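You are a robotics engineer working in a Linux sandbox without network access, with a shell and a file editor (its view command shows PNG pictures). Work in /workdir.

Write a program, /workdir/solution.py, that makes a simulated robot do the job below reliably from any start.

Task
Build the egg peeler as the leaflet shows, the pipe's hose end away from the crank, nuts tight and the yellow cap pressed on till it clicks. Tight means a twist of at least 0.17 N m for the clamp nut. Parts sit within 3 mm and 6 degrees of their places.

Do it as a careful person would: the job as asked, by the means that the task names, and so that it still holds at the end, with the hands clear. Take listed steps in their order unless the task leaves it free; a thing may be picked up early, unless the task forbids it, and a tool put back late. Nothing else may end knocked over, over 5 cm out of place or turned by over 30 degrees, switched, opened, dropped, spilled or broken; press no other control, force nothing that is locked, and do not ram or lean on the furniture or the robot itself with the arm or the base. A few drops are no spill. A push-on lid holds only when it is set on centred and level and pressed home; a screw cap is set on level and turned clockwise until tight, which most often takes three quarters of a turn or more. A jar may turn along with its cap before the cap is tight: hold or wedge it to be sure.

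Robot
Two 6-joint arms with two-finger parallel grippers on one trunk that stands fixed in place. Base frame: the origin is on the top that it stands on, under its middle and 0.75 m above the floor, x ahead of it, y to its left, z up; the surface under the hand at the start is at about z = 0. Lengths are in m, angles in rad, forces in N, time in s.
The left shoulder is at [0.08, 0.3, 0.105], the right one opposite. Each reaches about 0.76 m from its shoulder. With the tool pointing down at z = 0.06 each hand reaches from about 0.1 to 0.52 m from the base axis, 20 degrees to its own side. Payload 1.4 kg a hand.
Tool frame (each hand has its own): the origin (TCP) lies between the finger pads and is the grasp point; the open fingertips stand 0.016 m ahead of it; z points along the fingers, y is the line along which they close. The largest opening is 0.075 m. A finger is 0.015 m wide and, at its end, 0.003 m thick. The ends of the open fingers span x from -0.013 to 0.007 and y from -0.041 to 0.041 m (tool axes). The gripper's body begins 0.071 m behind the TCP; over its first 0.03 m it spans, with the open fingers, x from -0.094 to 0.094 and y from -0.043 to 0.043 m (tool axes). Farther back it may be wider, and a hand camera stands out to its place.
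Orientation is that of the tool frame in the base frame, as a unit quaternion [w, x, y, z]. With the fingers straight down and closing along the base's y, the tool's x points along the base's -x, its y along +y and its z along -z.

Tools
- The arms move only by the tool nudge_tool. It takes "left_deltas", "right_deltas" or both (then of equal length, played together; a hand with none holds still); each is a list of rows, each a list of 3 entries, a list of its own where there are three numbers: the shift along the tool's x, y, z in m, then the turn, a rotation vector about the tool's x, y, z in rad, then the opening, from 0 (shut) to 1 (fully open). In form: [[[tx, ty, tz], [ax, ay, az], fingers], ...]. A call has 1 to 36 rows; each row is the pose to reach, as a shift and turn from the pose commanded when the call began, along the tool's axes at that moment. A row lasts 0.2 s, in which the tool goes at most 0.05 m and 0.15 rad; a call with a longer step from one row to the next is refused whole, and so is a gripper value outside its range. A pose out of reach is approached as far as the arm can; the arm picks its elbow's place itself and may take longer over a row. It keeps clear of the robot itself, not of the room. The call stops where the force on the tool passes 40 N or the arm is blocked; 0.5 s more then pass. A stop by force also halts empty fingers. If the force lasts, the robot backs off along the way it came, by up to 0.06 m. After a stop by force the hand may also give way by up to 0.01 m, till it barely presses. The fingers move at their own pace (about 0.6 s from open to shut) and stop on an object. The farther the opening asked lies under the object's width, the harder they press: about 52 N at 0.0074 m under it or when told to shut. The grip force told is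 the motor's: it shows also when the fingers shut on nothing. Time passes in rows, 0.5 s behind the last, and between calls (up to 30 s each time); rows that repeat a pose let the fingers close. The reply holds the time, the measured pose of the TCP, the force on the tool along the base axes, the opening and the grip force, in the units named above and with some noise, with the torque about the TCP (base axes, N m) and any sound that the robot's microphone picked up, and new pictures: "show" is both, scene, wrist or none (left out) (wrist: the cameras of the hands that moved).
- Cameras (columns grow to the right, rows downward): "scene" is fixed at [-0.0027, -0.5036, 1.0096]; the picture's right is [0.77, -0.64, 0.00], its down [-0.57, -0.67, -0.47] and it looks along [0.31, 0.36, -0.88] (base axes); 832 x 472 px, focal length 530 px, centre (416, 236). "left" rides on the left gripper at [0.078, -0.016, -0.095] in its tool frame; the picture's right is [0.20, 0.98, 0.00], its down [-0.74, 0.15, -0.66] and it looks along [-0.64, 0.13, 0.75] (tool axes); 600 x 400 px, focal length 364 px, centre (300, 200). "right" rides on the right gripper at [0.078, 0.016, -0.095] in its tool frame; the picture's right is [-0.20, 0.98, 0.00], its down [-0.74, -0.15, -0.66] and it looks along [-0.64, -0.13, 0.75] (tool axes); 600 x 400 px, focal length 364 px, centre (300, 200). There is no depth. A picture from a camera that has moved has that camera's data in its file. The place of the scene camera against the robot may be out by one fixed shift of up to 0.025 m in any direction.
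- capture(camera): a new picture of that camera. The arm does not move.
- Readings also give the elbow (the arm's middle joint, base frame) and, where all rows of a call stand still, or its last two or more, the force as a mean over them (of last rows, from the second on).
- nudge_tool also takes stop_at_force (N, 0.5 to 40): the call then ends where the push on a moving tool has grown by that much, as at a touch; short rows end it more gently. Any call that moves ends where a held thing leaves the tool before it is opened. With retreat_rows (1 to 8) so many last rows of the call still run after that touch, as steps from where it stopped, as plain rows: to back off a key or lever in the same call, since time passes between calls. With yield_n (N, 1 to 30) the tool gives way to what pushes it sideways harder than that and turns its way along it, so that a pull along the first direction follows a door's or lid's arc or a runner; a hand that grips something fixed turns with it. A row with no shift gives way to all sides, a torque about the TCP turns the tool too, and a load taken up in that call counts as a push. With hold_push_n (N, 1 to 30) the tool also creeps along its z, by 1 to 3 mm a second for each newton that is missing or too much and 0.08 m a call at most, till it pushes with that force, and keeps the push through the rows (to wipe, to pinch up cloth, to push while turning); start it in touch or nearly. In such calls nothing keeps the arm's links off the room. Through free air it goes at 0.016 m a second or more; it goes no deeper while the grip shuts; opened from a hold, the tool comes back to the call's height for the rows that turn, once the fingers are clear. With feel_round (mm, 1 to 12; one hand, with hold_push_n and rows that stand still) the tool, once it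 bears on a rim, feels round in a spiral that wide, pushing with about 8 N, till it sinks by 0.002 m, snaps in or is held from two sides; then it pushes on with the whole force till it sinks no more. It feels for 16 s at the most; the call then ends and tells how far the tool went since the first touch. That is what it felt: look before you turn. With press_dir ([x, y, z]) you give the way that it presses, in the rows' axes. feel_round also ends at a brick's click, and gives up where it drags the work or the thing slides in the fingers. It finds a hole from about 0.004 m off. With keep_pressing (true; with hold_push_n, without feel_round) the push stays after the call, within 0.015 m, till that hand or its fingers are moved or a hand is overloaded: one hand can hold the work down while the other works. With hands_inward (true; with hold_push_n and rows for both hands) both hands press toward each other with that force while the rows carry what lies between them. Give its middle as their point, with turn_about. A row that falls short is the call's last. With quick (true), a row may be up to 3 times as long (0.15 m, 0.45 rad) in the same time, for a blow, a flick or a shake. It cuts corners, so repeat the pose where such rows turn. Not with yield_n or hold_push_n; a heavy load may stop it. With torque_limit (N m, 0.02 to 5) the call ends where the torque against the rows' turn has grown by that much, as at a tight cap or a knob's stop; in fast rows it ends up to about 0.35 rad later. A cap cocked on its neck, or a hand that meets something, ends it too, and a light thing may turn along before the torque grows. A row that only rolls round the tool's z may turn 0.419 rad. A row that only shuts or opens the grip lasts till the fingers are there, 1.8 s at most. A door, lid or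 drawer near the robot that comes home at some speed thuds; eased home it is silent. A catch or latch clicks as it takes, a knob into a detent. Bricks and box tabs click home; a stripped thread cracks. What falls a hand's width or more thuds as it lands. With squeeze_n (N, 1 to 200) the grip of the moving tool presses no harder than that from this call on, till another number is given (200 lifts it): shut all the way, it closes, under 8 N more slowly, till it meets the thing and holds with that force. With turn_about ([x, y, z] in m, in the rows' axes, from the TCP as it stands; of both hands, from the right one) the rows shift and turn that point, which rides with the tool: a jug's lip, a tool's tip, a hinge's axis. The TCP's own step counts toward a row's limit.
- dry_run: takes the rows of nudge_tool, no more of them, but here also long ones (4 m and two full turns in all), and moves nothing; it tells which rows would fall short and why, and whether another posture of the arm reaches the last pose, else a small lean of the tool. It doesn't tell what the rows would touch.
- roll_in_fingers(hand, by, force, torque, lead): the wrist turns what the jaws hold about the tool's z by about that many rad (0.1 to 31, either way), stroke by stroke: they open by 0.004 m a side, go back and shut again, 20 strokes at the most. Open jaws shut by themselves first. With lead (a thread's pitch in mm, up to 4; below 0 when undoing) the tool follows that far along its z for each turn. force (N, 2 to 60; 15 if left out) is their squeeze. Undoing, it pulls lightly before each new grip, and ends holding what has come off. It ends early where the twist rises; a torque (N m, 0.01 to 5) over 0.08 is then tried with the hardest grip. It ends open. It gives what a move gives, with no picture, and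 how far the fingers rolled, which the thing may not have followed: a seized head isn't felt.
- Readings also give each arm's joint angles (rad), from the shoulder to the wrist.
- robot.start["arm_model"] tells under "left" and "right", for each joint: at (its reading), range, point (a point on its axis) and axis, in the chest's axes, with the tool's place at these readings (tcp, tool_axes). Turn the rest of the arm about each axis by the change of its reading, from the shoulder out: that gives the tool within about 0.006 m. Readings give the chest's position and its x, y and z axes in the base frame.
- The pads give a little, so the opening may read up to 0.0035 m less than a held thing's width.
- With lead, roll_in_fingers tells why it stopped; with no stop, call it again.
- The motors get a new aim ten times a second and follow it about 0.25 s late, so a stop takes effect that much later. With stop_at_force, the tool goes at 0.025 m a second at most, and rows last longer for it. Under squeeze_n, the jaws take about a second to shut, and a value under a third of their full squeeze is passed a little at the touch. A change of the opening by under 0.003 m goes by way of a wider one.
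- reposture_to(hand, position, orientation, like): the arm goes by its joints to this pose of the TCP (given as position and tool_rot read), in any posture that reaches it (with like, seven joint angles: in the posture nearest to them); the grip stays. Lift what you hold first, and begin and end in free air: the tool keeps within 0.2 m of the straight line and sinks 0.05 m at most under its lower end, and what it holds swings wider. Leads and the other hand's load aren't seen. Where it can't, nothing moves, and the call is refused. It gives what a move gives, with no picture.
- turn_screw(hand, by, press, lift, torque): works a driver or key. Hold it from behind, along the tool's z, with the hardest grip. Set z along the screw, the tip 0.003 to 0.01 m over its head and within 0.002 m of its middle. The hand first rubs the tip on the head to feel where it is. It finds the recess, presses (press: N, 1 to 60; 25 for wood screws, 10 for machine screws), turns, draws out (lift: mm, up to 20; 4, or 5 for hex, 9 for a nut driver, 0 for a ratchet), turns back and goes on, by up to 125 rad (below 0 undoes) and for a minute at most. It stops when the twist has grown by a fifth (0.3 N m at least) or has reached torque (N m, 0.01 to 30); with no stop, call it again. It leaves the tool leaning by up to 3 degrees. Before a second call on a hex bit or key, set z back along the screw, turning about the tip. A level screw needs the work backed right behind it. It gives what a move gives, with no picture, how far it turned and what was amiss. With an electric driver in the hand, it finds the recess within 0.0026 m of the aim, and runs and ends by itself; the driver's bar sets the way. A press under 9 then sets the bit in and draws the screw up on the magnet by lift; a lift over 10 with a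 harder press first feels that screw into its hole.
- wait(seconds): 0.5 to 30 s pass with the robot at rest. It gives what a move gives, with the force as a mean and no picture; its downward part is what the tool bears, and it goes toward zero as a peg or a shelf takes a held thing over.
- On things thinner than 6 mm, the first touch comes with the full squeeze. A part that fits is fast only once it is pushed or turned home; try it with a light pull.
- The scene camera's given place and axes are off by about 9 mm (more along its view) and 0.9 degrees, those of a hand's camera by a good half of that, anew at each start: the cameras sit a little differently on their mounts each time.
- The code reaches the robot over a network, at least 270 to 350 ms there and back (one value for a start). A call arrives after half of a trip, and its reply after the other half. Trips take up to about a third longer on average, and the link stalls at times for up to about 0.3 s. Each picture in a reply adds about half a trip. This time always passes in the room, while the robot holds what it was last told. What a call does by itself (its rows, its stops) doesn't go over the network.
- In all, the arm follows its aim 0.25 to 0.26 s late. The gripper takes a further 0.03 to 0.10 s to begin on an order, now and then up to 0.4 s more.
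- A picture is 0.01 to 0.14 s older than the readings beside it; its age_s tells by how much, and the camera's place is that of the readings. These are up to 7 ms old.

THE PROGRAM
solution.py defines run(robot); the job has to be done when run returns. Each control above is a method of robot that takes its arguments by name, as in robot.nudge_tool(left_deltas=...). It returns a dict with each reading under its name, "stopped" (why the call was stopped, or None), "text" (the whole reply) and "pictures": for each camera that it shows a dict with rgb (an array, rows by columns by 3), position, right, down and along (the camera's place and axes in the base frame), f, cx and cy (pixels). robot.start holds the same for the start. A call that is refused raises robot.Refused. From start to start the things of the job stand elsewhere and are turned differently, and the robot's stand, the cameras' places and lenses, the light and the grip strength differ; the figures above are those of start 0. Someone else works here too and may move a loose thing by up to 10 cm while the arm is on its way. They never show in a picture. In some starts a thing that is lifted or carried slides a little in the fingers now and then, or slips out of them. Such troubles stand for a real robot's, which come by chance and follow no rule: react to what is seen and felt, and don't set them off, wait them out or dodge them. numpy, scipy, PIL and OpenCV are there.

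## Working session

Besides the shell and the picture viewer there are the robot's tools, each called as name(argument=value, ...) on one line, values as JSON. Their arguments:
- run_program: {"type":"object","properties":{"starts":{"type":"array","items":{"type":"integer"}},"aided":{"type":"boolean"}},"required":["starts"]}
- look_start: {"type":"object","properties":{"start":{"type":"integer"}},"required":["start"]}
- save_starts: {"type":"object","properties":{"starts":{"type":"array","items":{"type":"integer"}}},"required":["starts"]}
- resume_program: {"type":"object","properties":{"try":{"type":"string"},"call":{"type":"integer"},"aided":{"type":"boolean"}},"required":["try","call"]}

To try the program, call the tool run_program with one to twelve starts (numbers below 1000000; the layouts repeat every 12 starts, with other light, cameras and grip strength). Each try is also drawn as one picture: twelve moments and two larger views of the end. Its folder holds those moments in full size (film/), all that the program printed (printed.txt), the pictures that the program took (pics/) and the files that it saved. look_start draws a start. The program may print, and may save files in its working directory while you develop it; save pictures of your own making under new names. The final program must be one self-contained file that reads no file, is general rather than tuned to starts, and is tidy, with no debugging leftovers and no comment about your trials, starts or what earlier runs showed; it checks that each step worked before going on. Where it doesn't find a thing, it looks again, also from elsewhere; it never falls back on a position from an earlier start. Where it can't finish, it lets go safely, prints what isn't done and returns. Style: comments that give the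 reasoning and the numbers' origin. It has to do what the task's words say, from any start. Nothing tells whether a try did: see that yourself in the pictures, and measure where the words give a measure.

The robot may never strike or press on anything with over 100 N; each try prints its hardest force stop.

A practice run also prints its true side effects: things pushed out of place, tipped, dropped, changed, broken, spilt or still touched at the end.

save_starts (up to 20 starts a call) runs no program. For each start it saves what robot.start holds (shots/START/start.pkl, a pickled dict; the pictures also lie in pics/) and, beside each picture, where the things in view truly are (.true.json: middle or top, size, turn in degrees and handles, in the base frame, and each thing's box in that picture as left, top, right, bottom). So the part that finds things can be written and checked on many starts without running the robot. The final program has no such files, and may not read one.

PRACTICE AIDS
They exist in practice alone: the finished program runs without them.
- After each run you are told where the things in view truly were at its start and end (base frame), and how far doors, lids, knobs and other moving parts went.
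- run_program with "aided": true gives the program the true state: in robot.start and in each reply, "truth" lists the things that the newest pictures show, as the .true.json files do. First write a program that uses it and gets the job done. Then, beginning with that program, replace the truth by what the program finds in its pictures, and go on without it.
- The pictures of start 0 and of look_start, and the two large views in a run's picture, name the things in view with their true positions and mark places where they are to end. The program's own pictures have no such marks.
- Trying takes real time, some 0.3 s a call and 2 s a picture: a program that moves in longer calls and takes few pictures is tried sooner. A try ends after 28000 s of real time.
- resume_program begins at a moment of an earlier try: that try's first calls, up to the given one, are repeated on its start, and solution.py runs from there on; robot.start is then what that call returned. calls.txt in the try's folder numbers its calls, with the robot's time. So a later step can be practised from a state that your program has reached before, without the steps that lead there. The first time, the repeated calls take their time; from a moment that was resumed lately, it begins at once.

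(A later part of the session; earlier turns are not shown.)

```bash
cd /workdir; cat src/k_fit.py src/l_job.py
```

```text
# ---------------------------------------------------------------- fitting parts to the frame

class Fitter(Hands):

    def seat_pose(self, step, height):
        return self.scene.frame.pose @ shift(z=height) @ step.seat

    def seating(self, arm, step):
        """The best tool pose for putting the load, as it is held now, on its seat."""
        tools = (GRASPS[step.kind].symmetries @ inv(arm.hold))[None]
        cost = self.seating_costs(arm, step, tools, np.array([arm.width]), self.relief(arm))[0]
        if not np.isfinite(cost.min()):
            raise Trouble(f"the {step.kind.name} can't be fitted as it is held")
        tools = self.seat_pose(step, 0) @ tools[0]
        return tools[np.argmin(cost + 0.5 * np.linalg.norm(tools[:, :3, :3] - arm.tool[:3, :3], axis=(1, 2)))]

    def onto(self, arm, step, height):
        """The tool pose that has the load so much over its seat, turned no more than it must be."""
        return step.kind.nearest(self.seat_pose(step, height), arm.tool @ arm.hold) @ inv(arm.hold)

    def off_seat(self, step, T, height):
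        """How far a part at T is from being so much over its seat: a shift and a turn."""
        return gap_between(T, step.kind.nearest(self.seat_pose(step, height), T))

    def clear_view(self, view):
        """That view if it shows enough of the frame past the load, else one from a little aside."""
        arm, whole, relief = view.arm, self.scene.assembly(), self.relief(view.arm)

        def worth(q):
            imagined = copy.copy(view)
            imagined.joints = q
            imagined.refresh()
            return min(imagined.edges_of(whole, self.scene.frame.pose, arm.held(imagined), 300)[1], 0.4)

        if worth(view.joints) > 0.22:
            return view
        options = [(0.0, view.joints)]
        for far, angle in itertools.product((0.05, 0.09, 0.14), np.arange(0, 360, 45) * DEG):
            q = self.over(arm, shift(far * np.cos(angle), far * np.sin(angle)) @ view.tool, 0.015)
            if ease(q) > 0.03 and crowding(arm.hand, q) < -0.01 \
                    and clearance(relief, arm.true_tool(q[None]), arm.gap, 6, arm.load_points()) > 0.012:
                options.append((worth(q) - 1.5 * far, q))
        self.go(arm, max(options, key=lambda option: option[0])[1])
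        return self.look(arm)

    def bring(self, arm, step):
        """Carry the load to just over its seat; tell how well the frame's place is known there."""
        self.go(arm, self.over(arm, shift(z=step.entry) @ self.seating(arm, step), 0.035))
        view = self.look(arm)
        self.fit_load(view)
        known = self.place_frame(self.clear_view(view))
        self.go(arm, arm.joints_for(shift(z=step.entry + 6 * MM) @ self.seating(arm, step)))
        return known

    def line_up(self, arm, step, known):
        """Hold the load 3 mm over its entry, within the 0.4 to 0.9 mm of play that the parts have."""
        for _ in range(5):
            self.settle(arm, self.onto(arm, step, step.entry + 3 * MM), 0.4 * MM)
            view = self.look(arm)
            self.fit_load(view)
            known = self.fit_frame(view, known)
            off = self.off_seat(step, arm.tool @ arm.hold, step.entry + 3 * MM)
            note("  off", off * U)
            if np.linalg.norm(off[:2]) < 0.55 * MM and np.linalg.norm(off[3:]) < 0.6 * DEG and abs(off[2]) < 2 * MM:
                break
        return known

    def lower(self, arm, step):
        """Lower the load till something bears it, and see whether it is down and square."""
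        beyond = 3 * MM * (step.release == step.rest)
        self.glide(arm, self.onto(arm, step, step.release - beyond), 0.15, stop_at_force=8)
        note(" down", self.off_seat(step, arm.tool @ arm.hold, step.release) * U, arm.force, self.stopped[:60])
        self.fit_load(self.look(arm))
        off = self.off_seat(step, arm.tool @ arm.hold, step.release)
        return np.linalg.norm(off[:2]) < 2.5 * MM and off[2] < 2.5 * MM and np.linalg.norm(off[3:]) < 3 * DEG

    def wriggle(self, arm, step, radius):
        """Rub a load that has caught round in a spiral, pushing with about 4 N (the arm gives by
        1 mm a newton), and turn it to and fro by as much as moves its ends that far."""
        self.relax(arm)
        middle = self.onto(arm, step, self.off_seat(step, arm.tool @ arm.hold, 0)[2] - 4 * MM) @ arm.hold
        share, angle = np.sin(np.linspace(0.2, 3, 34)), np.arange(34) * 0.7
        twist = 0.5 * radius / max(step.kind.radius, 0.05) * np.sin(0.37 * angle)
        path = [nudged(middle, s * np.array([radius * np.cos(a), radius * np.sin(a), 0, 0, 0, t])) @ inv(arm.hold)
                for s, a, t in zip(share, angle, twist)]
        self.play({arm: tool_pose(arm.hand, self.led(arm, np.array([arm.tool] + path)))})
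        note(" wriggled", self.off_seat(step, arm.tool @ arm.hold, step.release) * U, arm.force, self.stopped[:60])

    def insert(self, arm, step):
        known = self.bring(arm, step)
        for radius in (2 * MM, 3 * MM, 4 * MM):
            known = self.line_up(arm, step, known)
            if self.lower(arm, step):
                return
            self.wriggle(arm, step, radius)
            if self.lower(arm, step):
                return
            self.relax(arm)
            height = self.off_seat(step, arm.tool @ arm.hold, 0)[2]
            self.glide(arm, shift(z=step.entry + 5 * MM - height) @ arm.tool)
            known = self.bring(arm, step)
        raise Trouble(f"the {step.kind.name} does not go onto its seat")

    def see_on_seat(self, view, thing, step, expected):
        """Find a part that has been let go at its seat, or has stuck on the way down to it."""
        hiders = self.scene.hiders(view, self.seat_pose(step, 0), thing.kind.radius, [thing] + self.scene.of(TRAY))
        best = None
        for height in [expected, *np.arange(0, step.entry + 5 * MM, 5 * MM)]:
            match = rate(view, thing.kind, self.seat_pose(step, height), hiders, (5, 3, 1.5, 0.8), leeway(1, 3, 2, 2))
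            if best is None or match.score > best.score + 0.08:
                best = match
            if best.score > 0.6:
                break
        note(" seated", thing.kind.name, best.score, best.share, self.off_seat(step, best.pose, expected) * U)
        return best

    def check_seat(self, arm, thing, step):
        """Count a part as fitted if it is seen within the task's 3 mm and well within 6 degrees."""
        thing.pose = self.seat_pose(step, step.rest)
        for _ in range(2):
            view = self.look(arm)
            self.place_frame(view)
            match = self.see_on_seat(view, thing, step, step.rest)
            off = self.off_seat(step, match.pose, step.rest)
            if match.score > 0.33 and np.linalg.norm(off[:3]) < 3 * MM and np.linalg.norm(off[3:]) < 4 * DEG:
                thing.seat, thing.pose = shift(z=step.rest) @ step.seat, self.seat_pose(step, step.rest)
                return
            self.rise(arm, 0.03)
        if match.score < 0.33:
            raise Missing(thing)
        thing.pose = match.pose
        raise Trouble(f"the {thing.kind.name} is not down on its seat")

    def plan_strokes(self, nut, step):
        """The arm, and the tool poses over the nut's seat, of the longest easy clockwise stroke.
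        The hand stays 2.5 mm high, so that the pads cover the nut all along its 6 mm of thread."""
        leans = turns(1, np.pi + np.arange(-50, 51, 5) * DEG) @ shift(PAD_MIDDLE, 0, -11 * MM)
        tools = shift(z=2.5 * MM) @ turns(2, -np.arange(0, 2 * np.pi, STROKE_STEP)) @ leans[:, None]
        best = (0,)
        for arm in self.arms:
            cost = np.tile(grasp_costs(arm, self.seat_pose(step, 0), tools, np.full(len(tools), NUT_OPENING),
                                       self.relief(arm, [nut]), 0.004), 2)
            for n in range(4, 20):
                worst = sliding_window_view(cost, n, axis=1).max(-1)
                k, first = np.unravel_index(worst.argmin(), worst.shape)
                worth = (n - 1) / (2.5 + worst[k, first])
                if worth > best[0]:
                    best = worth, arm, tools[k, np.arange(first, first + n) % tools.shape[1]]
        if len(best) == 1:
            raise Trouble("no hand can turn the nut")
        return best[1:]

    def stroke(self, arm, tools):
        """Turn the nut through these poses or till it resists, open and go back; tell how far
        it went, and whether its twist stopped it."""
        self.settle(arm, tools[0], 1.8 * MM)
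        start, path = arm.tool, arm.joints_for(tools)
        path += joint_angles(arm.hand, arm.aim) - arm.joints
        rows = np.linspace(0, len(path) - 1, int(strides(tools).sum() / 0.93) + 2)
        ahead = [np.interp(rows, np.arange(len(path)), angles) for angles in path.T]
        arm.opening = 0.0
        self.play({arm: np.array([arm.aim, *tool_pose(arm.hand, np.transpose(ahead))[1:]])}, torque_limit=NUT_TWIST)
        turned, stopped = -gap_between(arm.tool, start)[5], self.stopped
        note("   stroke", turned / DEG, gap_between(arm.tool, start)[:3] / MM, arm.gap / MM, arm.torque[2], stopped[:70])
        if not arm.grips or (stopped and "torque" not in stopped):
            raise Trouble("the fingers came off the nut")
        arm.opening = NUT_OPENING / FULL_GAP
        back = path[max(int(turned / STROKE_STEP - 0.5), 0)::-1]
        self.play({arm: np.array([arm.aim, *paced(arm.hand, np.r_[[joint_angles(arm.hand, arm.aim)], back], 2.4)])},
                  quick=True)
        return turned, bool(stopped)

    def tighten(self, nut, step):
        arm, tools = self.plan_strokes(nut, step)
        note("TURN", arm.hand, len(tools) * 7.5 - 7.5, (self.seat_pose(step, 0) @ tools[0])[:3, 2] * 10, tools[0][:3, 3] / MM)
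        arm.opening = NUT_OPENING / FULL_GAP
        self.go(arm, self.over(arm, self.seat_pose(step, 0) @ tools[len(tools) // 2], 0.03))
        self.place_frame(self.look(arm))
        tools = self.seat_pose(step, 0) @ tools
        self.go(arm, self.over(arm, tools[0], 0.022))
        self.descend(arm, tools[0])
        total, held_fast = 0.0, 0
        while held_fast < 2:  # the second stroke in a row that the twist stops has to stop at once
            if total > 11 * 2 * np.pi or (QUICK and total > QUICK):
                if QUICK:
                    return self.rise(arm, 0.04)
                raise Trouble("the nut turns without getting tight")
            turned, resisted = self.stroke(arm, tools)
            total += turned + 5 * DEG
            held_fast = resisted * (held_fast + 1 if turned < 15 * DEG else 1)
        self.rise(arm, 0.04)
        nut.seat = step.seat
        view = self.look(arm)
        self.place_frame(view)
        match = self.see_on_seat(view, nut, step, 0)
        note("TIGHT", total / 2 / np.pi)
        if match.score < 0.33 or self.off_seat(step, match.pose, 0)[2] > 2.5 * MM:
            raise Trouble("the nut resists before it is down")

    def press_home(self, cap, step):
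        """Press on the middle of the cap with the shut fingers, 3 N more each time, till it clicks."""
        grasps, relief = GRASPS[CAP], self.relief()
        tips = FINGER[1].corners[:2] * [1, 0, 1]
        tools = grasps.tools[:, :24].copy()
        lowest = tips[(tools[..., 2, :3] @ tips.T).argmin(-1)]
        tools[..., :3, 3] = [0, 0, 5 * MM] - (tools[..., :3, :3] @ lowest[..., None])[..., 0]
        above = self.seat_pose(step, step.rest + 6 * MM)
        costs = np.array([grasp_costs(arm, above, tools, 0 * grasps.width, relief, 0.015)
                          + 0.2 * np.linalg.norm(above[:3, :3] @ tools[..., :3, :3] - arm.tool[:3, :3], axis=(2, 3))
                          for arm in self.arms])
        if not np.isfinite(costs.min()):
            raise Trouble("no hand can press the cap")
        a, k, spin = np.unravel_index(costs.argmin(), costs.shape)
        arm = self.arms[a]
        arm.opening = 0.0
        self.go(arm, self.over(arm, above @ tools[k, spin], 0.02))
        self.place_frame(self.look(arm))
        self.settle(arm, self.seat_pose(step, step.rest + 3 * MM) @ tools[k, spin], 0.8 * MM)
        for _ in range(14):
            if "snap" in self.heard or "click" in self.heard or not self.glide(arm, shift(z=-3 * MM) @ arm.tool):
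                break
            note("  press", arm.force, gap_between(arm.tool, self.seat_pose(step, 0) @ tools[k, spin]) * U, self.heard)
        self.relax(arm)
        self.rise(arm, 0.04)
        if "snap" not in self.heard and "click" not in self.heard:
            raise Trouble("the cap has not clicked")


STROKE_STEP = 7.5 * DEG
NUT_OPENING = 0.029  # 3 mm to spare on each side of a nut
NUT_TWIST = 0.32  # the task's 0.17 N m, and up to 0.1 N m that the wrist's friction adds to the reading
QUICK = 0


# ---------------------------------------------------------------- the job

class Job(Fitter):

    def __init__(self, robot):
        super().__init__(robot)
        self.placed = {}  # the part that is on each step's seat
        self.done = set()

    def choose(self, steps):
        """Of the parts and seats that are left of one stage, the pair to begin with."""
        kind = steps[0].kind
        if not self.scene.loose(kind):
            self.seek(kind, [])
        things = self.scene.loose(kind)
        if not things:
            raise Trouble(f"no {kind.name} is to be seen")
        if len(things) == len(steps) == 1:
            return things[0], steps[0]
        costs = np.minimum([[self.plan(thing, step, False).cost for step in steps] for thing in things], 15)
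        i, j = min(zip(*linear_sum_assignment(costs)), key=lambda pair: costs[pair])
        return things[i], steps[j]

    def advance(self, steps):
        """Do one of these steps, or bring a part nearer to its seat."""
        step = next((step for step in steps if step in self.placed), None)
        if step is None:
            thing, step = self.choose(steps)
            carry = self.pick(thing, step)
            if carry.stop is not None:
                return self.set_down(carry.arm, carry.stop)
            self.heard = ""
            self.insert(carry.arm, step)
            self.let_go(carry.arm)
            self.check_seat(carry.arm, thing, step)
            self.placed[step] = thing
        thing = self.placed[step]
        if step.kind is NUT:
            self.tighten(thing, step)
        elif step.kind is CAP:
            self.press_home(thing, step)
        thing.seat, thing.pose = step.seat, self.seat_pose(step, 0)
        self.done.add(step)

    def free_hands(self):
        """Take each hand off whatever it is at. A load that has slipped out is returned, with the
        way that it was carried."""
        lost = []
        for arm in self.arms:
            if arm.load and not arm.grips:
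                lost.append((arm.load, np.linspace(arm.load.place, (arm.tool @ arm.hold)[:3, 3], 8)))
                arm.load = None
            if not arm.load and arm.opening == 0:
                self.let_go(arm)
            elif clearance(self.relief(), arm.tool[None], arm.gap, 4, arm.load_points()) < 0.012:
                self.relax(arm)
                self.lift_clear(arm)
        return lost

    def recover(self, trouble):
        """Get back to empty hands and a true picture of the table."""
        lost = self.free_hands()
        thing = getattr(trouble, "thing", None)
        if thing is self.scene.frame:
            self.seek_frame()
        elif thing is not None and thing in self.scene.things:
            lost.append((thing, [thing.place]))
            if isinstance(trouble, Missing):
                self.scene.mirages.append(thing)
        for thing, _ in lost:
            self.scene.things.remove(thing)
        for arm in self.arms:
            if arm.load:
                self.fit_load(self.look(arm))
                self.set_down(arm, arm.load.pose)
        for thing, places in lost:
            self.seek(thing.kind, places)

    def build(self, steps):
        """Do one stage of the leaflet, taking up again whatever goes wrong."""
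        trouble = None
        for _ in range(8 + 4 * len(steps)):
            try:
                if trouble:
                    self.recover(trouble)
                    trouble = None
                self.advance([step for step in steps if step not in self.done])
            except Trouble as new:
                note("TROUBLE", new)
                trouble = new
            if self.done.issuperset(steps):
                return
        raise trouble or Trouble(f"the {steps[0].kind.name} can't be brought to its seat")

    def stand_clear(self):
        self.free_hands()
        for arm in self.arms:
            if arm.load:
                self.put_back(arm)
        self.park(self.arms)


def run(robot):
    job = Job(robot)
    try:
        job.survey()
        for steps in STAGES:
            job.build(steps)
    except Trouble as trouble:
        left = [step.kind.name for steps in STAGES for step in steps if step not in job.done]
        print(f"Gave up, as {trouble}. Not done: {', '.join(left)}.")
    try:
        job.stand_clear()
    except Trouble as trouble:
        print(f"The hands are not clear: {trouble}.")
```

```bash
cd /workdir; cat devtools.py; cat solution.py; cat lib.py edit.py
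```

```text
from lib import *
OFF={'drive roller':14,'idle roller':3.5,'spray pipe':-15.7}
def true_centre(th):
    k=th.kind; c={'bearing clamp':(0,0,12),'crank wheel':(0,0,10)}.get(k.name,(OFF.get(k.name,0),0,0)); return apply(th.pose,np.array(c)*MM)
def report(sc,TR):
    used=set(); out=[]
    for th in sc.things:
        if th.kind not in PARTS: out.append(f'{th.kind.name[:4]}{th.belief:.2f}@{th.place[0]*1000:.0f},{th.place[1]*1000:.0f},{heading(th.pose[:,0])/DEG:.0f}'); continue
        c=true_centre(th); C=[(np.linalg.norm(c-t['centre']),i) for i,t in enumerate(TR) if t['name']==th.kind.name]
        d,i=min(C) if C else (9,-1); nm=th.kind.name.split()[-1][:4]
        if d<0.02: used.add(i); out.append(f'{nm}{th.belief:.2f}'+(f'({d*1000:.0f})' if d>0.004 else ''))
        else: out.append(f'!!{nm}{th.belief:.2f}@{c[0]*1000:.0f},{c[1]*1000:.0f},{c[2]*1000:.0f}')
    print('  ',' '.join(out)); print('   MISSED',[(t['name'],t['centre']) for i,t in enumerate(TR) if i not in used and t['name'] in KINDS and 'frame' not in t['name']],'lack',[k.name for k in sc.missing(PARTS)])
class Spy:
    """wraps the robot: keeps replies"""
    def __init__(s,r): s._r=r; s.start=r.start; s.Refused=r.Refused; s.log=[r.start]; s.n=0
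    def __getattr__(s,n):
        f=getattr(s._r,n)
        def g(**kw):
            r=f(**kw); s.n+=n!='dry_run'; r['call']=(s.n,n,{k:v for k,v in kw.items() if 'deltas' not in k}); s.log.append(r); return r
        return g
import io
class _P(pickle.Pickler):
    def persistent_id(s,o):
        if isinstance(o,Kind): return ('k',o.name)
        if isinstance(o,Shape):
            for k in KINDS.values():
                if k.shape is o: return ('s',k.name)
            for h,x in FITTED_TRAYS.items():
                if x is o: return ('t',h)
        if isinstance(o,(Spy,Fake)): return ('r',0)
        if isinstance(o,(View,Overhead,Relief)): return ('n',0)
class _U(pickle.Unpickler):
    def persistent_load(s,p): return {'k':lambda:KINDS[p[1]],'s':lambda:KINDS[p[1]].shape,'t':lambda:FITTED_TRAYS[p[1]],'r':lambda:s.robot,'n':lambda:None}[p[0]]()
def save_job(J,f):
    with open(f,'wb') as o: _P(o).dump(J)
def open_job(f,robot):
    with open(f,'rb') as o: u=_U(o); u.robot=robot; J=u.load()
    for a in J.arms: a.__dict__.setdefault('setbacks',[]); a.__dict__.setdefault('width',0.)
    for p in J.viewpoints.values(): p.__dict__.setdefault('freshness',np.ones(len(p.postures)))
    return J
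def views_of(L,J):
    V=[]
    for r in L[1:]:
        for arm in J.arms:
            if arm.hand in r.get('pictures',{}): arm.read(r); V.append(View(r['pictures'][arm.hand],arm,arm.joints,arm.gap)); V[-1].n=r['call'][0]
    return V
import traceback
def short_trace(e):
    fr=traceback.extract_tb(e.__traceback__); print('EXC',repr(e)[:300],' < '.join(f'{f.name}:{f.lineno}' for f in fr[::-1][:5]),'|',fr[-1].line)
def resumed(robot,f,n):
    robot=Spy(robot); robot.n=n; J=open_job('/workdir/runs/'+f,robot); return robot,J
def mark(J,name=None):
    save_job(J,f'job{J.robot.n}.pkl'); print('MARK',J.robot.n,name or '')
def last_truth(robot,name):
    for r in robot.log[::-1]:
        T=[t for t in r.get('truth',[]) if name in t['name']]
        if T: return [(t['centre'],t['yaw'],t.get('tilt')) for t in T]
def dump(robot): pickle.dump(robot.log,open('log.pkl','wb'))
import lib, copy as _copy
class Spy2(Spy):
    """also snapshots the job at every picture, keeps pictures as JPEG, logs notes to a file"""
    job=None
    def __getattr__(s,n):
        f=getattr(s._r,n)
        def g(**kw):
            r=f(**kw); s.n+=n!='dry_run'; q=dict(r); q['call']=(s.n,n,{k:(v if 'deltas' not in k else (len(v),v[-1])) for k,v in kw.items()}); s.t=r.get('t',getattr(s,'t',0))
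            if r.get('pictures'):
                q['pictures']={h:dict(p,rgb=cv2.imencode('.jpg',p['rgb'],[cv2.IMWRITE_JPEG_QUALITY,96,cv2.IMWRITE_JPEG_SAMPLING_FACTOR,cv2.IMWRITE_JPEG_SAMPLING_FACTOR_444])[1]) for h,p in r['pictures'].items()}
                J=_copy.copy(s.job); J.viewpoints={}; J.pictures=None; J.sightings=[]; b=io.BytesIO(); _P(b).dump(J); q['job']=b.getvalue()
            if r.get('heard') or (r.get('stopped') and 'torque' not in r['stopped'] and 'amount asked' not in r['stopped']): lib.note('   !',r.get('heard') or '',(r.get('stopped') or '')[:150])
            q['aims']={a.hand:a.aim for a in s.job.arms}; q['rows']={k:v for k,v in kw.items() if 'deltas' in k}; s.write(q); s.last=r; return r
        return g
    def write(s,q):
        with open('log.pkl','ab') as f: pickle.dump(q,f)
ALLSTEPS=[st for steps in STAGES for st in steps]
_pid=_P.persistent_id; _pl=_U.persistent_load
_P.persistent_id=lambda s,o: ('st',ALLSTEPS.index(o)) if isinstance(o,Step) else _pid(s,o)
_U.persistent_load=lambda s,p: ALLSTEPS[p[1]] if p[0]=='st' else _pl(s,p)
def state(L,n,back=0):
    """job and views at the last picture call <= n"""
    r=[r for r in L[1:] if 'job' in r and r['call'][0]<=n][-1-back]; u=_U(io.BytesIO(r['job'])); u.robot=None; J=u.load(); V=[]
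    for arm in J.arms:
        arm.read(r)
        if arm.hand in r['pictures']: V.append(View(dict(r['pictures'][arm.hand],rgb=cv2.imdecode(r['pictures'][arm.hand]['rgb'],1)),arm,arm.joints,arm.gap))
    J.reply=r
    return J,V
def load_log(run):
    f=open(glob.glob(f'/workdir/runs/{run}/log.pkl')[0],'rb'); L=[]
    while True:
        try: L.append(pickle.load(f))
        except Exception: return L[0] if isinstance(L[0],list) else L
def drive(robot,quick=0,stages=None,final=True,then=None):
    spy=Spy2(robot); out=open('notes.txt','w',buffering=1); brief=[]; lib.QUICK=quick
    def note_(*a):
        s=' '.join((f'{x:.2f}' if isinstance(x,(float,np.floating)) else '['+' '.join(f'{y:.1f}' for y in x)+']' if isinstance(x,np.ndarray) else str(x)) for x in a)
        out.write(f'{spy.n} {spy.__dict__.get("t",0):.0f} {s}\n')
        if a[0]=='TROUBLE': brief.append(f'{spy.n}:{str(a[1])[:70]}')
    lib.note=note_; t0=time.time()
    J=spy.job=Job(spy); spy.write({k:v for k,v in robot.start.items() if k!='pictures'})
    try:
        J.survey(); note_('SURVEYED',[(t.kind.name.split()[-1],int(t.place[0]*1000),int(t.place[1]*1000),round(t.belief,2)) for t in J.scene.things],'lack',[k.name for k in J.scene.missing(PARTS)])
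        for i,steps in enumerate(STAGES):
        if then: then(J)
    except Exception as e:
        short_trace(e); out.write(traceback.format_exc())
    try:
        J.stand_clear()
        if final:
            for k in range(2): J.look_at(around(apply(J.scene.frame.pose,FRAME.shape.body),0.02),J.arms)
            J.park(J.arms)
    except Exception as e: short_trace(e)
    print('done',len(J.done),'calls',spy.n,'t',spy.t,'real',int(time.time()-t0),'|',' | '.join(brief)[:600])
import sys; sys.path.insert(0,'/workdir')
from devtools import *
def exp(J):
    rng=np.random.default_rng(1); F=J.scene.frame.pose
    for arm in J.arms:
        tools=(turns(2,np.arange(0,360,15)*DEG)@turns(1,np.pi+np.arange(-30,31,10)*DEG)[:,None]).reshape(1,-1,4,4)
        T0=F@shift(-0.04,0,0.135); c=grasp_costs(arm,T0,tools,np.array([0.07]),J.relief(arm),0.01)[0]
        if not np.isfinite(c.min()): continue
        J.go(arm,arm.joints_for(T0@tools[0,c.argmin()])); q0=joint_angles(arm.hand,arm.aim); q=q0.copy(); lib.note('BEGIN',arm.hand)
        for k in range(44):
            amp=[0.15,0.4,0.9][k%3]*DEG; new=q+rng.normal(size=6)*amp-0.2*(q-q0)
            rows=[np.array([(q+new)/2,new]),np.array([new]),np.array([(q+new)/2,new,new])][k//3%3]; q=new
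            J.play({arm:tool_pose(arm.hand,rows)},show='wrist')
            if k%6==0: J.look(arm)
        lib.note('END',arm.hand)
    arm=J.arms[0]; relief=J.relief(arm); free=[c for c in CELLS if relief.under(c[None],45)[0]<1e-4 and 0.25<np.linalg.norm(c-BASE['left'])<0.4 and c[0]>0.15]
    c=min(free,key=lambda c:abs(c[1]-0.1)); az=heading(c-BASE['left']); T=shift(c[0],c[1],0.035)@turn(EZ,az)@turn(EY,np.pi); arm.opening=0.
    J.go(arm,J.over(arm,T,0.05))
    def shake():
        q=joint_angles(arm.hand,arm.aim)
        for s in (1,-1):
            J.play({arm:tool_pose(arm.hand,np.array([q+s*0.03,q+s*0.015,q,q]))},show='wrist')
    for f in (8,4,12):
        J.settle(arm,T,1*MM); lib.note('SHAKE'); shake(); lib.note('PRESS')
        J.glide(arm,shift(z=-0.05)@T,0.15,stop_at_force=f); J.look(arm); J.rise(arm,0.03); lib.note('SHAKE'); shake()
        t=J.robot.t; r=J.robot.reposture_to(hand='left',position=arm.reading[:3,3].round(4).tolist(),orientation=Rotation.from_matrix(arm.reading[:3,:3]).as_quat()[[3,0,1,2]].tolist(),like=J.robot.last['left_joint angles'])
        arm.aim=pose(arm.reading[:3,:3],arm.reading[:3,3].round(4)); arm.read(r); lib.note('REPOSTURED',r['t']-t,r['text'][-200:]); shake()
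def run(robot): drive(robot,stages=[],final=False,then=exp)
import os; os.environ.setdefault('OPENBLAS_NUM_THREADS','1')
import glob,pickle,time,sys
_src=''.join(open(f).read() for f in sorted(glob.glob('/workdir/src/*.py')))
open('/tmp/all_%d.py'%os.getuid(),'w').write(_src)
exec(compile(_src,'/tmp/all_%d.py'%os.getuid(),'exec'))
np.set_printoptions(precision=2,suppress=True,linewidth=170)
U=np.array([1000]*3+[1/DEG]*3)
def draw(v,items,s=1,gam=0.8,hiders=()):
    im=np.clip(255*(np.maximum(v.image[:,:,::-1],0)/255.)**gam,0,255).astype(np.uint8); im=cv2.resize(im,None,fx=s,fy=s,interpolation=cv2.INTER_CUBIC)
    for sh,T in items:
        E,_=v.edges_of(sh,T,hiders,3000)
        for u in (v.pixels(apply(T,E[:,:3]))+0.5)*s-0.5: cv2.circle(im,tuple(int(x) for x in np.round(u*16)),9,(255,0,255),-1,cv2.LINE_AA,4)
    return im
def truths(L):
    out={}
    for r in L:
        for t in r.get('truth',[]): out[(t['name'],tuple(np.round(t['centre'],2)))]=t
    return list(out.values())
KINDS={k.name:k for k in PARTS+(FRAME,TRAY,LEAFLET)}
def load_job(robot,s):
    J=Job(robot); C=pickle.load(open(f'/workdir/runs/009_start{s}/cal2.pkl','rb')); L0=pickle.load(open(f'/workdir/shots/{s}/start.pkl','rb'))
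    for arm in J.arms:
        arm.first_joints=Arm(arm.hand,L0).joints; arm.measured_mount=C[arm.hand][0]; arm.set_errors(C[arm.hand][1])
    for n,T in pickle.load(open(f'/workdir/runs/009_start{s}/things.pkl','rb')):
        th=Thing(KINDS[n],T if KINDS[n] in PARTS else laid_flat(T),1)
        if n=='tray': th.shape=FITTED_TRAYS['left' if T[1,3]>0 else 'right']
        J.scene.things.append(th)
    return J
class Fake:
    def __init__(s,n): s.start=pickle.load(open(f'/workdir/shots/{n}/start.pkl','rb'))
def note(*a):
    print(*[(f'{x:.2f}' if isinstance(x,(float,np.floating)) else np.array2string(x,precision=1,suppress_small=True,separator=' ').replace('  ',' ') if isinstance(x,np.ndarray) else x) for x in a])
def sub(f,a,b):
    f='/workdir/src/'+f if '/' not in f else f
    s=open(f).read(); assert s.count(a)==1,(f,a,s.count(a)); open(f,'w').write(s.replace(a,b))
def between(f,a,b,new):
    f='/workdir/src/'+f; s=open(f).read(); i=s.index(a); j=s.index(b,i) if b else len(s); open(f,'w').write(s[:i]+new+s[j:])
```

```bash
cd /workdir; cat src/i_survey.py src/f_scene.py
```

```text
# ---------------------------------------------------------------- looking around

# Places on the table, 2 cm apart, that one of the arms can reach.
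CELLS = np.array([(x, y, 0.012) for x in np.arange(0.02, 0.73, 0.02) for y in np.arange(-0.66, 0.67, 0.02)])
CELLS = CELLS[np.min([np.linalg.norm(CELLS - BASE[hand], axis=1) for hand in HANDS], axis=0) < 0.64]
CELLS = CELLS[np.min([np.linalg.norm(CELLS - T[:3, 3], axis=1) for _, T in ROBOT_PARTS], axis=0) > 0.06]

# Until they have been found, the frame and the parts may stand anywhere, and the leaflet anywhere
# at the back. While both arms move, each keeps to its half; else the other one is parked.
ANYTHING_LOW = (Shape([box((-100, 760), (-700, 700), (0, 108))]), np.eye(4))
ANY_LEAFLET = (Shape([slab((-700, 700), [(-480, 0), (-630, 270), (-760, 270), (-760, 0)])]), turn(EZ, np.pi / 2))
FENCE = Shape([box((-100, 430), (-40, 40), (0, 600))])
PARKED = {hand: np.array([1.0 * side, -0.3, 1.6, 1.3, 0, 0]) for hand, side in SIDE.items()}
PARKED_ARM = Shape([box((-105, 110), (-48, 48), (0, 420)), box((110, 340), (-60, 60), (0, 420))])


def sharpness(points, cameras):
    """How well, from 0 to 1, cameras [..., 4, 4] show things at points, by distance and slant."""
    sight = np.float32(points) - np.float32(cameras[..., None, :3, 3])
    far = np.linalg.norm(sight, axis=-1)
    return np.minimum((0.27 / far) ** 2, 1) * ramp(-sight[..., 2] / far, 0.2, 0.6)


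def rough_frames(view):
    """Poses that the frame may have in a picture; its two piers look alike from either end."""
    found = [T for _, T in Overhead(view, ROBOT_PARTS).search(FRAME, 0)[:3]]
    return found + [T @ shift(sum(PIERS) * MM) @ turn(EZ, np.pi) for T in found]


def around(places, spread):
    """Weights for CELLS: high near the places, and a little everywhere."""
    apart = np.linalg.norm(CELLS[:, None, :2] - np.array(places)[:, :2], axis=2).min(1)
    return np.exp(-0.5 * (apart / spread) ** 2) + 0.012


class Viewpoints:
    """Postures from which one arm can look at the table, on its own side and over everything."""

    def __init__(self, arm):
        self.arm = arm
        low, high = (-1.7, 0.1, 0.24, 2.0, -1.0, -2.0), (1.7, 0.44, 0.52, 3.5, 1.0, 2.0)
        q = bend_arm(*np.random.default_rng(0).uniform(low, high, (40000, 6)).T)
        q = q[(ease(q) > 0.08) & (crowding(arm.hand, np.nan_to_num(q)) < -0.01)][:6000]
        relief = Relief(ROBOT_PARTS + [ANYTHING_LOW, ANY_LEAFLET, (FENCE, shift(y=-0.04 * SIDE[arm.hand]))])
        self.postures = q[clearance(relief, arm.true_tool(q), FULL_GAP, 14) > 0.03][:1500]
        # Directions from the camera, in steps of 10 pixels, in which the fingers leave the view free.
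        slopes = np.stack([*np.meshgrid(np.arange(-29, 30), np.arange(-19, 16)), np.full((35, 59), 36.4)], -1)
        rays = apply(arm.mount, slopes.reshape(-1, 3))
        hidden = np.any([shape.hides(apply(inv(T), rays), apply(inv(T), arm.mount[:3, 3]), 3 * MM)
                         for shape, T in fingers_at(np.eye(4), FULL_GAP)], axis=0)
        self.free = np.pad(~hidden.reshape(35, 59), 1)
        self.freshness = np.ones(len(self.postures))

    def take(self, number):
        """That posture. It and those near it are passed over for the next few pictures."""
        eyes = (tool_pose(self.arm.hand, self.postures) @ self.arm.mount)[:, :3, 3]
        near = np.exp(-(np.linalg.norm(eyes - eyes[number], axis=1) / 0.07) ** 2)
        self.freshness = (0.1 + 0.9 * self.freshness) * (1 - near)
        return self.postures[number]

    def sights(self, points):
        """How well each posture shows each point."""
        cameras = np.float32(self.arm.true_tool(self.postures) @ self.arm.mount)
        X = (np.float32(points) - cameras[:, None, :3, 3]) @ cameras[:, :3, :3]
        u, v = (np.clip(36.4 * X[..., k] / np.maximum(X[..., 2], 1e-3) + middle, 0, 2 * middle).astype(int)
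                for k, middle in ((0, 30), (1, 20)))
        return self.free[np.minimum(v, 36), u] * sharpness(points, cameras)


class Lookout(Rig):
    """The robot with its picture of the table, and the ways to keep that up to date."""

    def __init__(self, robot):
        super().__init__(robot)
        self.scene = Scene()
        self.viewpoints = {arm: Viewpoints(arm) for arm in self.arms}
        self.sightings = []

    def relief(self, arm=None, without=(), both=False):
        """What an arm has to keep clear of; the other arm is parked, unless both move."""
        bodies = self.scene.bodies(without) + [ANY_LEAFLET] * bool(self.scene.missing([LEAFLET]))
        bodies += [ANYTHING_LOW] * bool(self.scene.missing([FRAME]))
        for hand in HANDS:
            if arm and hand != arm.hand:
                bodies.append((FENCE, shift(y=0.04 * SIDE[hand])) if both else
                              (PARKED_ARM, shift(*BASE[hand]) @ turn(EZ, PARKED[hand][0])))
        return Relief(bodies)

    def park(self, arms):
        for arm in arms:
            if np.abs(arm.joints - PARKED[arm.hand]).max() > 0.1:
                self.travel({arm: (PARKED[arm.hand], self.relief())})

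    def go(self, arm, q):
        self.park([other for other in self.arms if other is not arm])
        self.travel({arm: (q, self.relief(arm))})

    def look_from(self, goals):
        """Send arms to postures on their own sides, and take a picture with each."""
        self.travel({arm: (q, self.relief(arm, both=len(goals) > 1)) for arm, q in goals.items()})
        return self.looks(list(goals))

    def look_at(self, unseen, arms):
        """Take the pictures that show the most of what is unseen (a weight for each of CELLS,
        which is lowered by as much as they do show)."""
        goals, left, open_ = {}, unseen.copy(), unseen > 0.01 * unseen.max()
        for arm in arms:
            points = self.viewpoints[arm]
            sights = points.sights(CELLS[open_])
            way = np.abs(points.postures - arm.joints).max(1)
            best = (sights @ np.float32(left[open_]) * (1 - 0.04 * way) * points.freshness).argmax()
            goals[arm] = points.take(best)
            left[open_] *= 1 - 0.8 * sights[best]
        views = self.look_from(goals)
        for view in views:
            unseen *= self.left_unseen(view)
        return views

    def left_unseen(self, view):
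        """What a picture leaves of the chance that something lies at each of CELLS unnoticed."""
        left = 1 - 0.8 * view.shows(CELLS, self.scene.bodies(self.scene.of(TRAY))) * sharpness(CELLS, view.pose)
        for leaflet in self.scene.of(LEAFLET):
            x, y, _ = apply(inv(leaflet.pose), CELLS).T
            left[(x > 0.18) | ((x > 0.03) & (np.abs(y) < 0.2))] = 0
        return left

    def survey(self):
        views = self.find_frame()
        views += self.study_frame()
        unseen = np.ones(len(CELLS))
        for view in views:
            view.refresh()
            unseen *= self.left_unseen(view)
        for _ in range(4):
            views += self.look_at(unseen, self.arms)
        self.search((TRAY, LEAFLET, *PARTS), unseen, views)

    def find_frame(self):
        """Look at the middle of the table till the frame shows whole. The first pictures also
        tell where each camera sits on its gripper."""
        unseen = np.exp(-0.5 * (((CELLS - [0.35, 0, 0]) / [0.12, 0.17, 1]) ** 2).sum(1))
        views, mounts, found = [], {}, []
        for round_ in range(8):
            new = self.look_at(unseen, self.arms)
            views += new
            for view in new:
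                mount, score = measure_mount(view)
                if score > mounts.get(view.arm, 0):
                    mounts[view.arm], view.arm.measured_mount = score, mount
                    view.arm.set_errors(view.arm.errors)
                view.refresh()
                found += [(rate(view, FRAME, T, ROBOT_PARTS, (8, 5, 3, 1.5, 0.8), UNCALIBRATED), view)
                          for T in rough_frames(view)]
            match, view = max(found, key=lambda entry: entry[0].score * ramp(entry[0].share, 0.3, 0.9))
            if round_ > 0 and match.score * ramp(match.share, 0.3, 0.9) > 0.68 - 0.03 * round_:
                self.sightings.append(sighting(view, match))
                self.scene.things.append(Thing(FRAME, calibrate(self.arms, self.sightings)))
                self.sight_frame([other for other in views if other is not view])
                return views
        raise Trouble("the frame is not to be seen")

    def sight_frame(self, views):
        """Calibrate the arms further with those of the views that show the frame well."""
        frame = self.scene.frame
        for view in views:
            view.refresh()
            matches = [rate(view, FRAME, T, ROBOT_PARTS, (8, 5, 3, 1.5, 0.8), UNCALIBRATED)
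                       for T in (frame.pose, slid(view, FRAME.shape, frame.pose, 0.04))]
            match = max(matches, key=lambda match: match.score)
            if match.score > 0.6 and match.share > 0.4:
                self.sightings.append(sighting(view, match))
                frame.pose = calibrate(self.arms, self.sightings)

    def study_frame(self):
        """Look at the frame from postures that differ as much as they can in every joint."""
        views, tried = [], {arm: [s.joints for s in self.sightings if s.arm is arm] for arm in self.arms}
        for round_ in range(7):
            if round_ >= 3 and min(sum(s.arm is arm for s in self.sightings) for arm in self.arms) >= 5:
                break
            goals = {}
            for arm, points in self.viewpoints.items():
                sights = points.sights(apply(self.scene.frame.pose, thinned(FRAME.shape.edges, 60)[:, :3]))
                worth = (sights > 0).mean(1) ** 3 * sights.mean(1) ** 0.5
                good = points.postures[np.argsort(worth)[-70:]]
                apart = (good[:, None] - np.array(tried[arm] + [np.full(6, 9)])) * [1, 1, 1, 1, 1, 0.4]
                goals[arm] = good[np.linalg.norm(apart, axis=2).min(1).argmax()]
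                tried[arm].append(goals[arm])
            views += self.look_from(goals)
            self.sight_frame(views[-2:])
        return views

    def search(self, kinds, unseen, views):
        """Find what is missing of these kinds, in the views given and in as many more as it takes.
        The longer it takes, the fainter a find will do; each is checked from close by later."""
        overheads = []
        for least in (0.56, 0.54, 0.5, 0.46, 0.42, 0.38, 0.34, 0.34):
            hiders = self.scene.bodies(self.scene.of(TRAY))
            overheads += [Overhead(view, hiders) for view in views[len(overheads):]]
            self.scene.find([kind for kind in kinds if kind.facing], views, overheads, least - 0.14)
            self.scene.find([kind for kind in kinds if not kind.facing], views, overheads, least)
            if not self.scene.missing(kinds):
                return
            for _ in range(2):
                views += self.look_at(unseen, self.arms)

    def seek(self, kind, places):
        """Search for what is missing of one kind, at first around some places."""
        self.park(self.arms)
        for arm in self.arms:
            arm.opening = 1.0
        unseen = around(places, 0.06) if len(places) else np.ones(len(CELLS))
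        self.search([kind], unseen, self.look_at(unseen, self.arms) + self.look_at(unseen, self.arms))

    def fit_frame(self, view, known, starts=()):
        """The frame with all that is on it, as one more picture shows it. `known` is the inverse
        variance of its pose so far; the new one is returned."""
        frame = self.scene.frame
        hiders = self.scene.hiders(view, frame.pose, FRAME.radius, [frame] + self.scene.fitted) + view.arm.held(view)
        matches = [fit(view, self.scene.assembly(), T, known, (5, 3, 1.5, 0.8), hiders) for T in (frame.pose, *starts)]
        match = max(matches, key=lambda match: match.score + 0.05 * (match is matches[0]))
        note("  frame", match.score, match.share, gap_between(match.pose, frame.pose) * U)
        if match.score < 0.33 and match.share > 0.15:
            raise Missing(frame)
        self.scene.move_frame(match.pose)
        return np.linalg.inv(np.linalg.inv(match.certainty + known) + np.linalg.inv(leeway(0.3, 0.3, 0.1, 0.1)))

    def place_frame(self, view):
        """The same for a first picture from another posture, in which the arm's errors differ."""
        start = slid(view, self.scene.assembly(), self.scene.frame.pose, 0.012, view.arm.held(view))
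        return self.fit_frame(view, leeway(1.5, 1, 0.3, 0.4), [start])

    def seek_frame(self):
        self.park(self.arms)
        frame, whole = self.scene.frame, self.scene.assembly()
        unseen = around(apply(frame.pose, FRAME.shape.body), 0.03)
        for _ in range(6):
            found = [fit(view, whole, T, leeway(25, 1.5, 0.4, 8), (8, 5, 3, 1.5, 0.8), ROBOT_PARTS)
                     for view in self.look_at(unseen, [arm for arm in self.arms if not arm.load])
                     for T in [frame.pose] + rough_frames(view)]
            match = max(found, key=lambda match: match.score * ramp(match.share, 0.3, 0.7))
            note("  seek frame", match.score, match.share, gap_between(match.pose, frame.pose) * U)
            if match.score * ramp(match.share, 0.3, 0.7) > 0.48:
                return self.scene.move_frame(laid_flat(match.pose))
        raise Missing(frame)


UNCALIBRATED = leeway(30, 30, 6, 10)  # how far off a picture can be before the arm is calibrated


# ---------------------------------------------------------------- what lies where

def laid_flat(T):
    return shift(*T[:2, 3]) @ turn(EZ, heading(T[:, 0]))


class Thing:
    """Something on the table. A part that has been fitted has a `seat`: its pose on the frame."""

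    def __init__(self, kind, T, belief=0.0):
        self.kind, self.shape, self.pose, self.belief = kind, kind.shape, T, belief
        self.seat = None
        self.held = False

    @property
    def place(self):
        return self.pose[:3, 3]

    def overlaps(self, other):
        if np.linalg.norm(self.place - other.place) > self.kind.radius + other.kind.radius:
            return False
        return any(np.mean(a.shape.depth(apply(inv(a.pose) @ b.pose, b.shape.body)) > -2.5 * MM) > 0.45
                   for a, b in ((self, other), (other, self)))


# The robot's own fixed parts: the camera mast and the column of each arm.
MAST = Shape([post(0, 0, 56, (0, 60)), post(0, 0, 36, (60, 900))])
ARM_FOOT = Shape([post(0, 0, 42, (0, 70))])
ROBOT_PARTS = [(MAST, np.eye(4))] + [(ARM_FOOT, shift(*BASE[hand])) for hand in HANDS]


class Relief:
    """The height of the table and all that stands on it, in cells of 1 mm. What is clear of it
    can be reached from straight above."""

    LOW, SIZE = np.array([-0.3, -0.9]), (1200, 1800)

    def __init__(self, bodies):
        self.height = np.zeros(self.SIZE, np.float32)
        for shape, T in bodies:
            for solid in shape.solids:
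                self._add(solid, T)
        self._widened = {0: self.height}

    def _add(self, solid, T):
        corners = (apply(T, solid.corners)[:, :2] - self.LOW) / MM
        low = np.clip(np.ceil(corners.min(0)).astype(int), 0, self.SIZE)
        high = np.clip(np.floor(corners.max(0)).astype(int) + 1, 0, self.SIZE)
        x, y = (np.float32(self.LOW[k] + MM * np.arange(low[k], high[k])) for k in (0, 1))
        top = np.full((len(x), len(y)), 9, np.float32)
        bottom = -top
        for nx, ny, nz, d in np.float32(solid.planes @ inv(T)):
            level = -(nx * x[:, None] + (ny * y + d)) / (nz if abs(nz) > 1e-5 else np.float32(1e-5))
            if nz >= -1e-5:
                np.minimum(top, level, out=top)
            else:
                np.maximum(bottom, level, out=bottom)
        window = self.height[low[0]:high[0], low[1]:high[1]]
        np.maximum(window, np.where(top >= bottom, top, 0), out=window)

    def under(self, X, widen=0):
        """The greatest height within `widen` mm of each point."""
        if widen not in self._widened:
            self._widened[widen] = cv2.dilate(self.height, np.ones((2 * widen + 1,) * 2, np.uint8))
        i, j = (np.clip((X[..., k] - self.LOW[k]) / MM + 0.5, 0, self.SIZE[k] - 1).astype(np.int32)
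                for k in (0, 1))
        return self._widened[widen][i, j]

    def clearance(self, X, widen=0):
        return (X[..., 2] - self.under(X, widen)).min(-1)


class Scene:
    """All that has been found, and the means to find the rest in pictures."""

    def __init__(self):
        self.things = []
        self.mirages = []  # things once believed in, that a closer look did not bear out

    def of(self, kind):
        return [thing for thing in self.things if thing.kind is kind]

    @property
    def frame(self):
        return self.of(FRAME)[0]

    def missing(self, kinds):
        return [kind for kind in kinds if len(self.of(kind)) < kind.count]

    @property
    def fitted(self):
        return [thing for thing in self.things if thing.seat is not None]

    def loose(self, kind):
        return [thing for thing in self.of(kind) if thing.seat is None]

    def assembly(self):
        return Group([(FRAME.shape, np.eye(4))] + [(thing.shape, thing.seat) for thing in self.fitted])

    def move_frame(self, T):
        self.frame.pose = T
        for thing in self.fitted:
            thing.pose = T @ thing.seat

    def bodies(self, without=()):
        return (ROBOT_PARTS + [(WALL, leaflet.pose) for leaflet in self.of(LEAFLET)]
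                + [(thing.shape, thing.pose) for thing in self.things if thing not in without and not thing.held])

    def hiders(self, view, T, radius, without=()):
        """The bodies that may stand between the camera and something at T."""
        sight = T[:3, 3] - view.eye
        kept = []
        for shape, where in self.bodies(without):
            to = apply(where, shape.corners.mean(0)) - view.eye
            off = to - sight * np.clip(to @ sight / (sight @ sight), 0, 1)
            if np.linalg.norm(off) < radius + shape.radius and shape is not WALL:
                kept.append((shape, where))
        return kept

    def ground(self, xy):
        """The height of the table, or of the tray or the frame's plate that lies there."""
        for kind, top in ((TRAY, 8 * MM), (FRAME, PLATE_TOP * MM)):
            for thing in self.of(kind):
                if kind.shape.depth(apply(inv(thing.pose), [[*xy, thing.place[2] + top - MM]]))[0] > 0:
                    return top
        return 0.0

    def at_rest(self, kind, T):
        """How a part comes to rest that is let go on the ground at T, flat or leaning a little."""
        rest = kind.rest_like(T)
        up = rest[2, :3] if kind.spin is None or abs(rest[2, :3] @ kind.spin) > 0.9 else T[2, :3]
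        up = up * np.sign(up @ T[2, :3])
        return pose(swing(T[:3, :3] @ up, EZ) @ T[:3, :3], (*T[:2, 3], self.ground(T[:2, 3]) + rest[2, 3]))

    def first_fit(self, view, kind, T):
        """Bring a rough find down to its ground and fit it; parts also lean on edges and pegs."""
        if kind in PARTS:
            sight = T[:3, 3] - view.eye
            T = shift(*sight * self.ground(T[:2, 3]) / sight[2]) @ T
            hiders = self.hiders(view, T, kind.radius, self.of(TRAY))
            return rate(view, kind, T, hiders, (3, 2, 1.3, 0.8), leeway(8, 3, 12, 10))
        return rate(view, kind, T, ROBOT_PARTS, (8, 5, 3, 1.5, 0.8), leeway(25, 1, 0.3, 8))

    def weigh(self, kind, T, views):
        """A thing at about T as all views together show it, with how well they bear it out."""
        total, information, pull = 0, leeway(20, 5, 15, 15), np.zeros(6)
        weight = 0.35 if kind.radius < 0.03 else 0.1  # a small shape fits by chance more easily
        body = apply(T, kind.shape.body)
        worths = [view.shows(body).mean() ** 2 * min(1, (0.4 / np.linalg.norm(T[:3, 3] - view.eye)) ** 3)
                  for view in views]
        for k in np.argsort(worths)[::-1][:min(5, np.count_nonzero(worths))]:
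            view = views[k]
            hiders = self.hiders(view, T, kind.radius, self.of(TRAY)) if kind in PARTS else ROBOT_PARTS
            match = rate(view, kind, T, hiders, (4, 2.2, 1.2, 0.8), leeway(4, 3, 5, 4))
            worth = match.share ** 2 * min(1, (0.4 / np.linalg.norm(T[:3, 3] - view.eye)) ** 3)
            total, weight = total + worth * match.score, weight + worth
            if match.score > 0.4:
                known = np.linalg.inv(np.linalg.inv(match.certainty + leeway(40, 40, 60, 60))
                                      + np.linalg.inv(leeway(1.5, 1.5, 0.5, 0.5)))
                information, pull = information + known, pull + known @ gap_between(match.pose, T)
        T = nudged(T, np.linalg.solve(information, pull))
        return Thing(kind, T if kind in PARTS else laid_flat(T), total / weight)

    def candidates(self, kind, rest, views, overheads):
        rough = sorted(((score, T, overhead.view) for overhead in overheads
                        for score, T in overhead.search(kind, rest) if score > 0.28), key=lambda entry: -entry[0])
        tried, found = [], []
        for _, T, view in rough[:10 + 8 * kind.count]:
            if any(kind.apart(T, other) < 9 * MM for other in tried):
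                continue
            match = self.first_fit(view, kind, T)
            if match.score > 0.33 and self.has_room(Thing(kind, match.pose)):
                found.append(self.weigh(kind, match.pose, views))
                tried += [T, found[-1].pose] * bool(match.score > 0.6)
        return found

    def cradled(self, kind, views):
        places = [tray.pose @ shift(*np.array(place) * MM) @ turn(EZ, side * np.pi / 2)
                  for tray in self.of(TRAY) for place in CRADLED.get(kind, ()) for side in BOTH]
        return [self.weigh(kind, T, views) for T in places]

    def admit(self, found, least):
        for thing in sorted(found, key=lambda thing: -thing.belief):
            doubt = 0.13 * sum(other.kind is thing.kind and thing.overlaps(other) for other in self.mirages)
            if thing.belief > least + doubt and self.missing([thing.kind]) and self.has_room(thing):
                if thing.kind is TRAY:
                    thing.shape = FITTED_TRAYS["left" if thing.place[1] > 0 else "right"]
                self.things.append(thing)

    def find(self, kinds, views, overheads, least):
        """Add what is missing of these kinds and is borne out at least that well. Large things
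        come first, so that none of their features is taken for a small thing, and the usual way
        of lying before the others."""
        doubtful = []
        for kind in sorted(self.missing(kinds), key=lambda kind: -kind.radius):
            found = self.cradled(kind, views)
            self.admit(found, max(least, CERTAIN))
            for rest in range(len(kind.rests)):
                if self.missing([kind]):
                    found += self.candidates(kind, rest, views, overheads)
                    self.admit(found, max(least, CERTAIN))
            doubtful += found
        self.admit(doubtful, least)

    def has_room(self, thing):
        if thing.kind in PARTS and any(np.mean(TRAY_RIM.depth(apply(inv(tray.pose) @ thing.pose, thing.shape.body))
                                               > -2 * MM) > 0.45 for tray in self.of(TRAY)):
            return False
        solid = [other for other in self.things if other.kind is not TRAY or thing.kind is TRAY]
        return not any(thing.overlaps(other) for other in solid if not other.held)


def rate(view, kind, T, hiders, blurs, prior):
    """Fit a model and mark it down for as much of it as has the wrong colour."""
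    match = fit(view, kind.shape, T, prior, blurs, hiders)
    body = apply(match.pose, kind.shape.body)
    body = body[view.shows(body, hiders)]
    colour = view.colour_at(body, kind.colour).mean() if len(body) > 2 else 0.5
    return match._replace(score=match.score * (0.4 + 0.6 * ramp(colour, 0, 0.6)))


CERTAIN = 0.56
```

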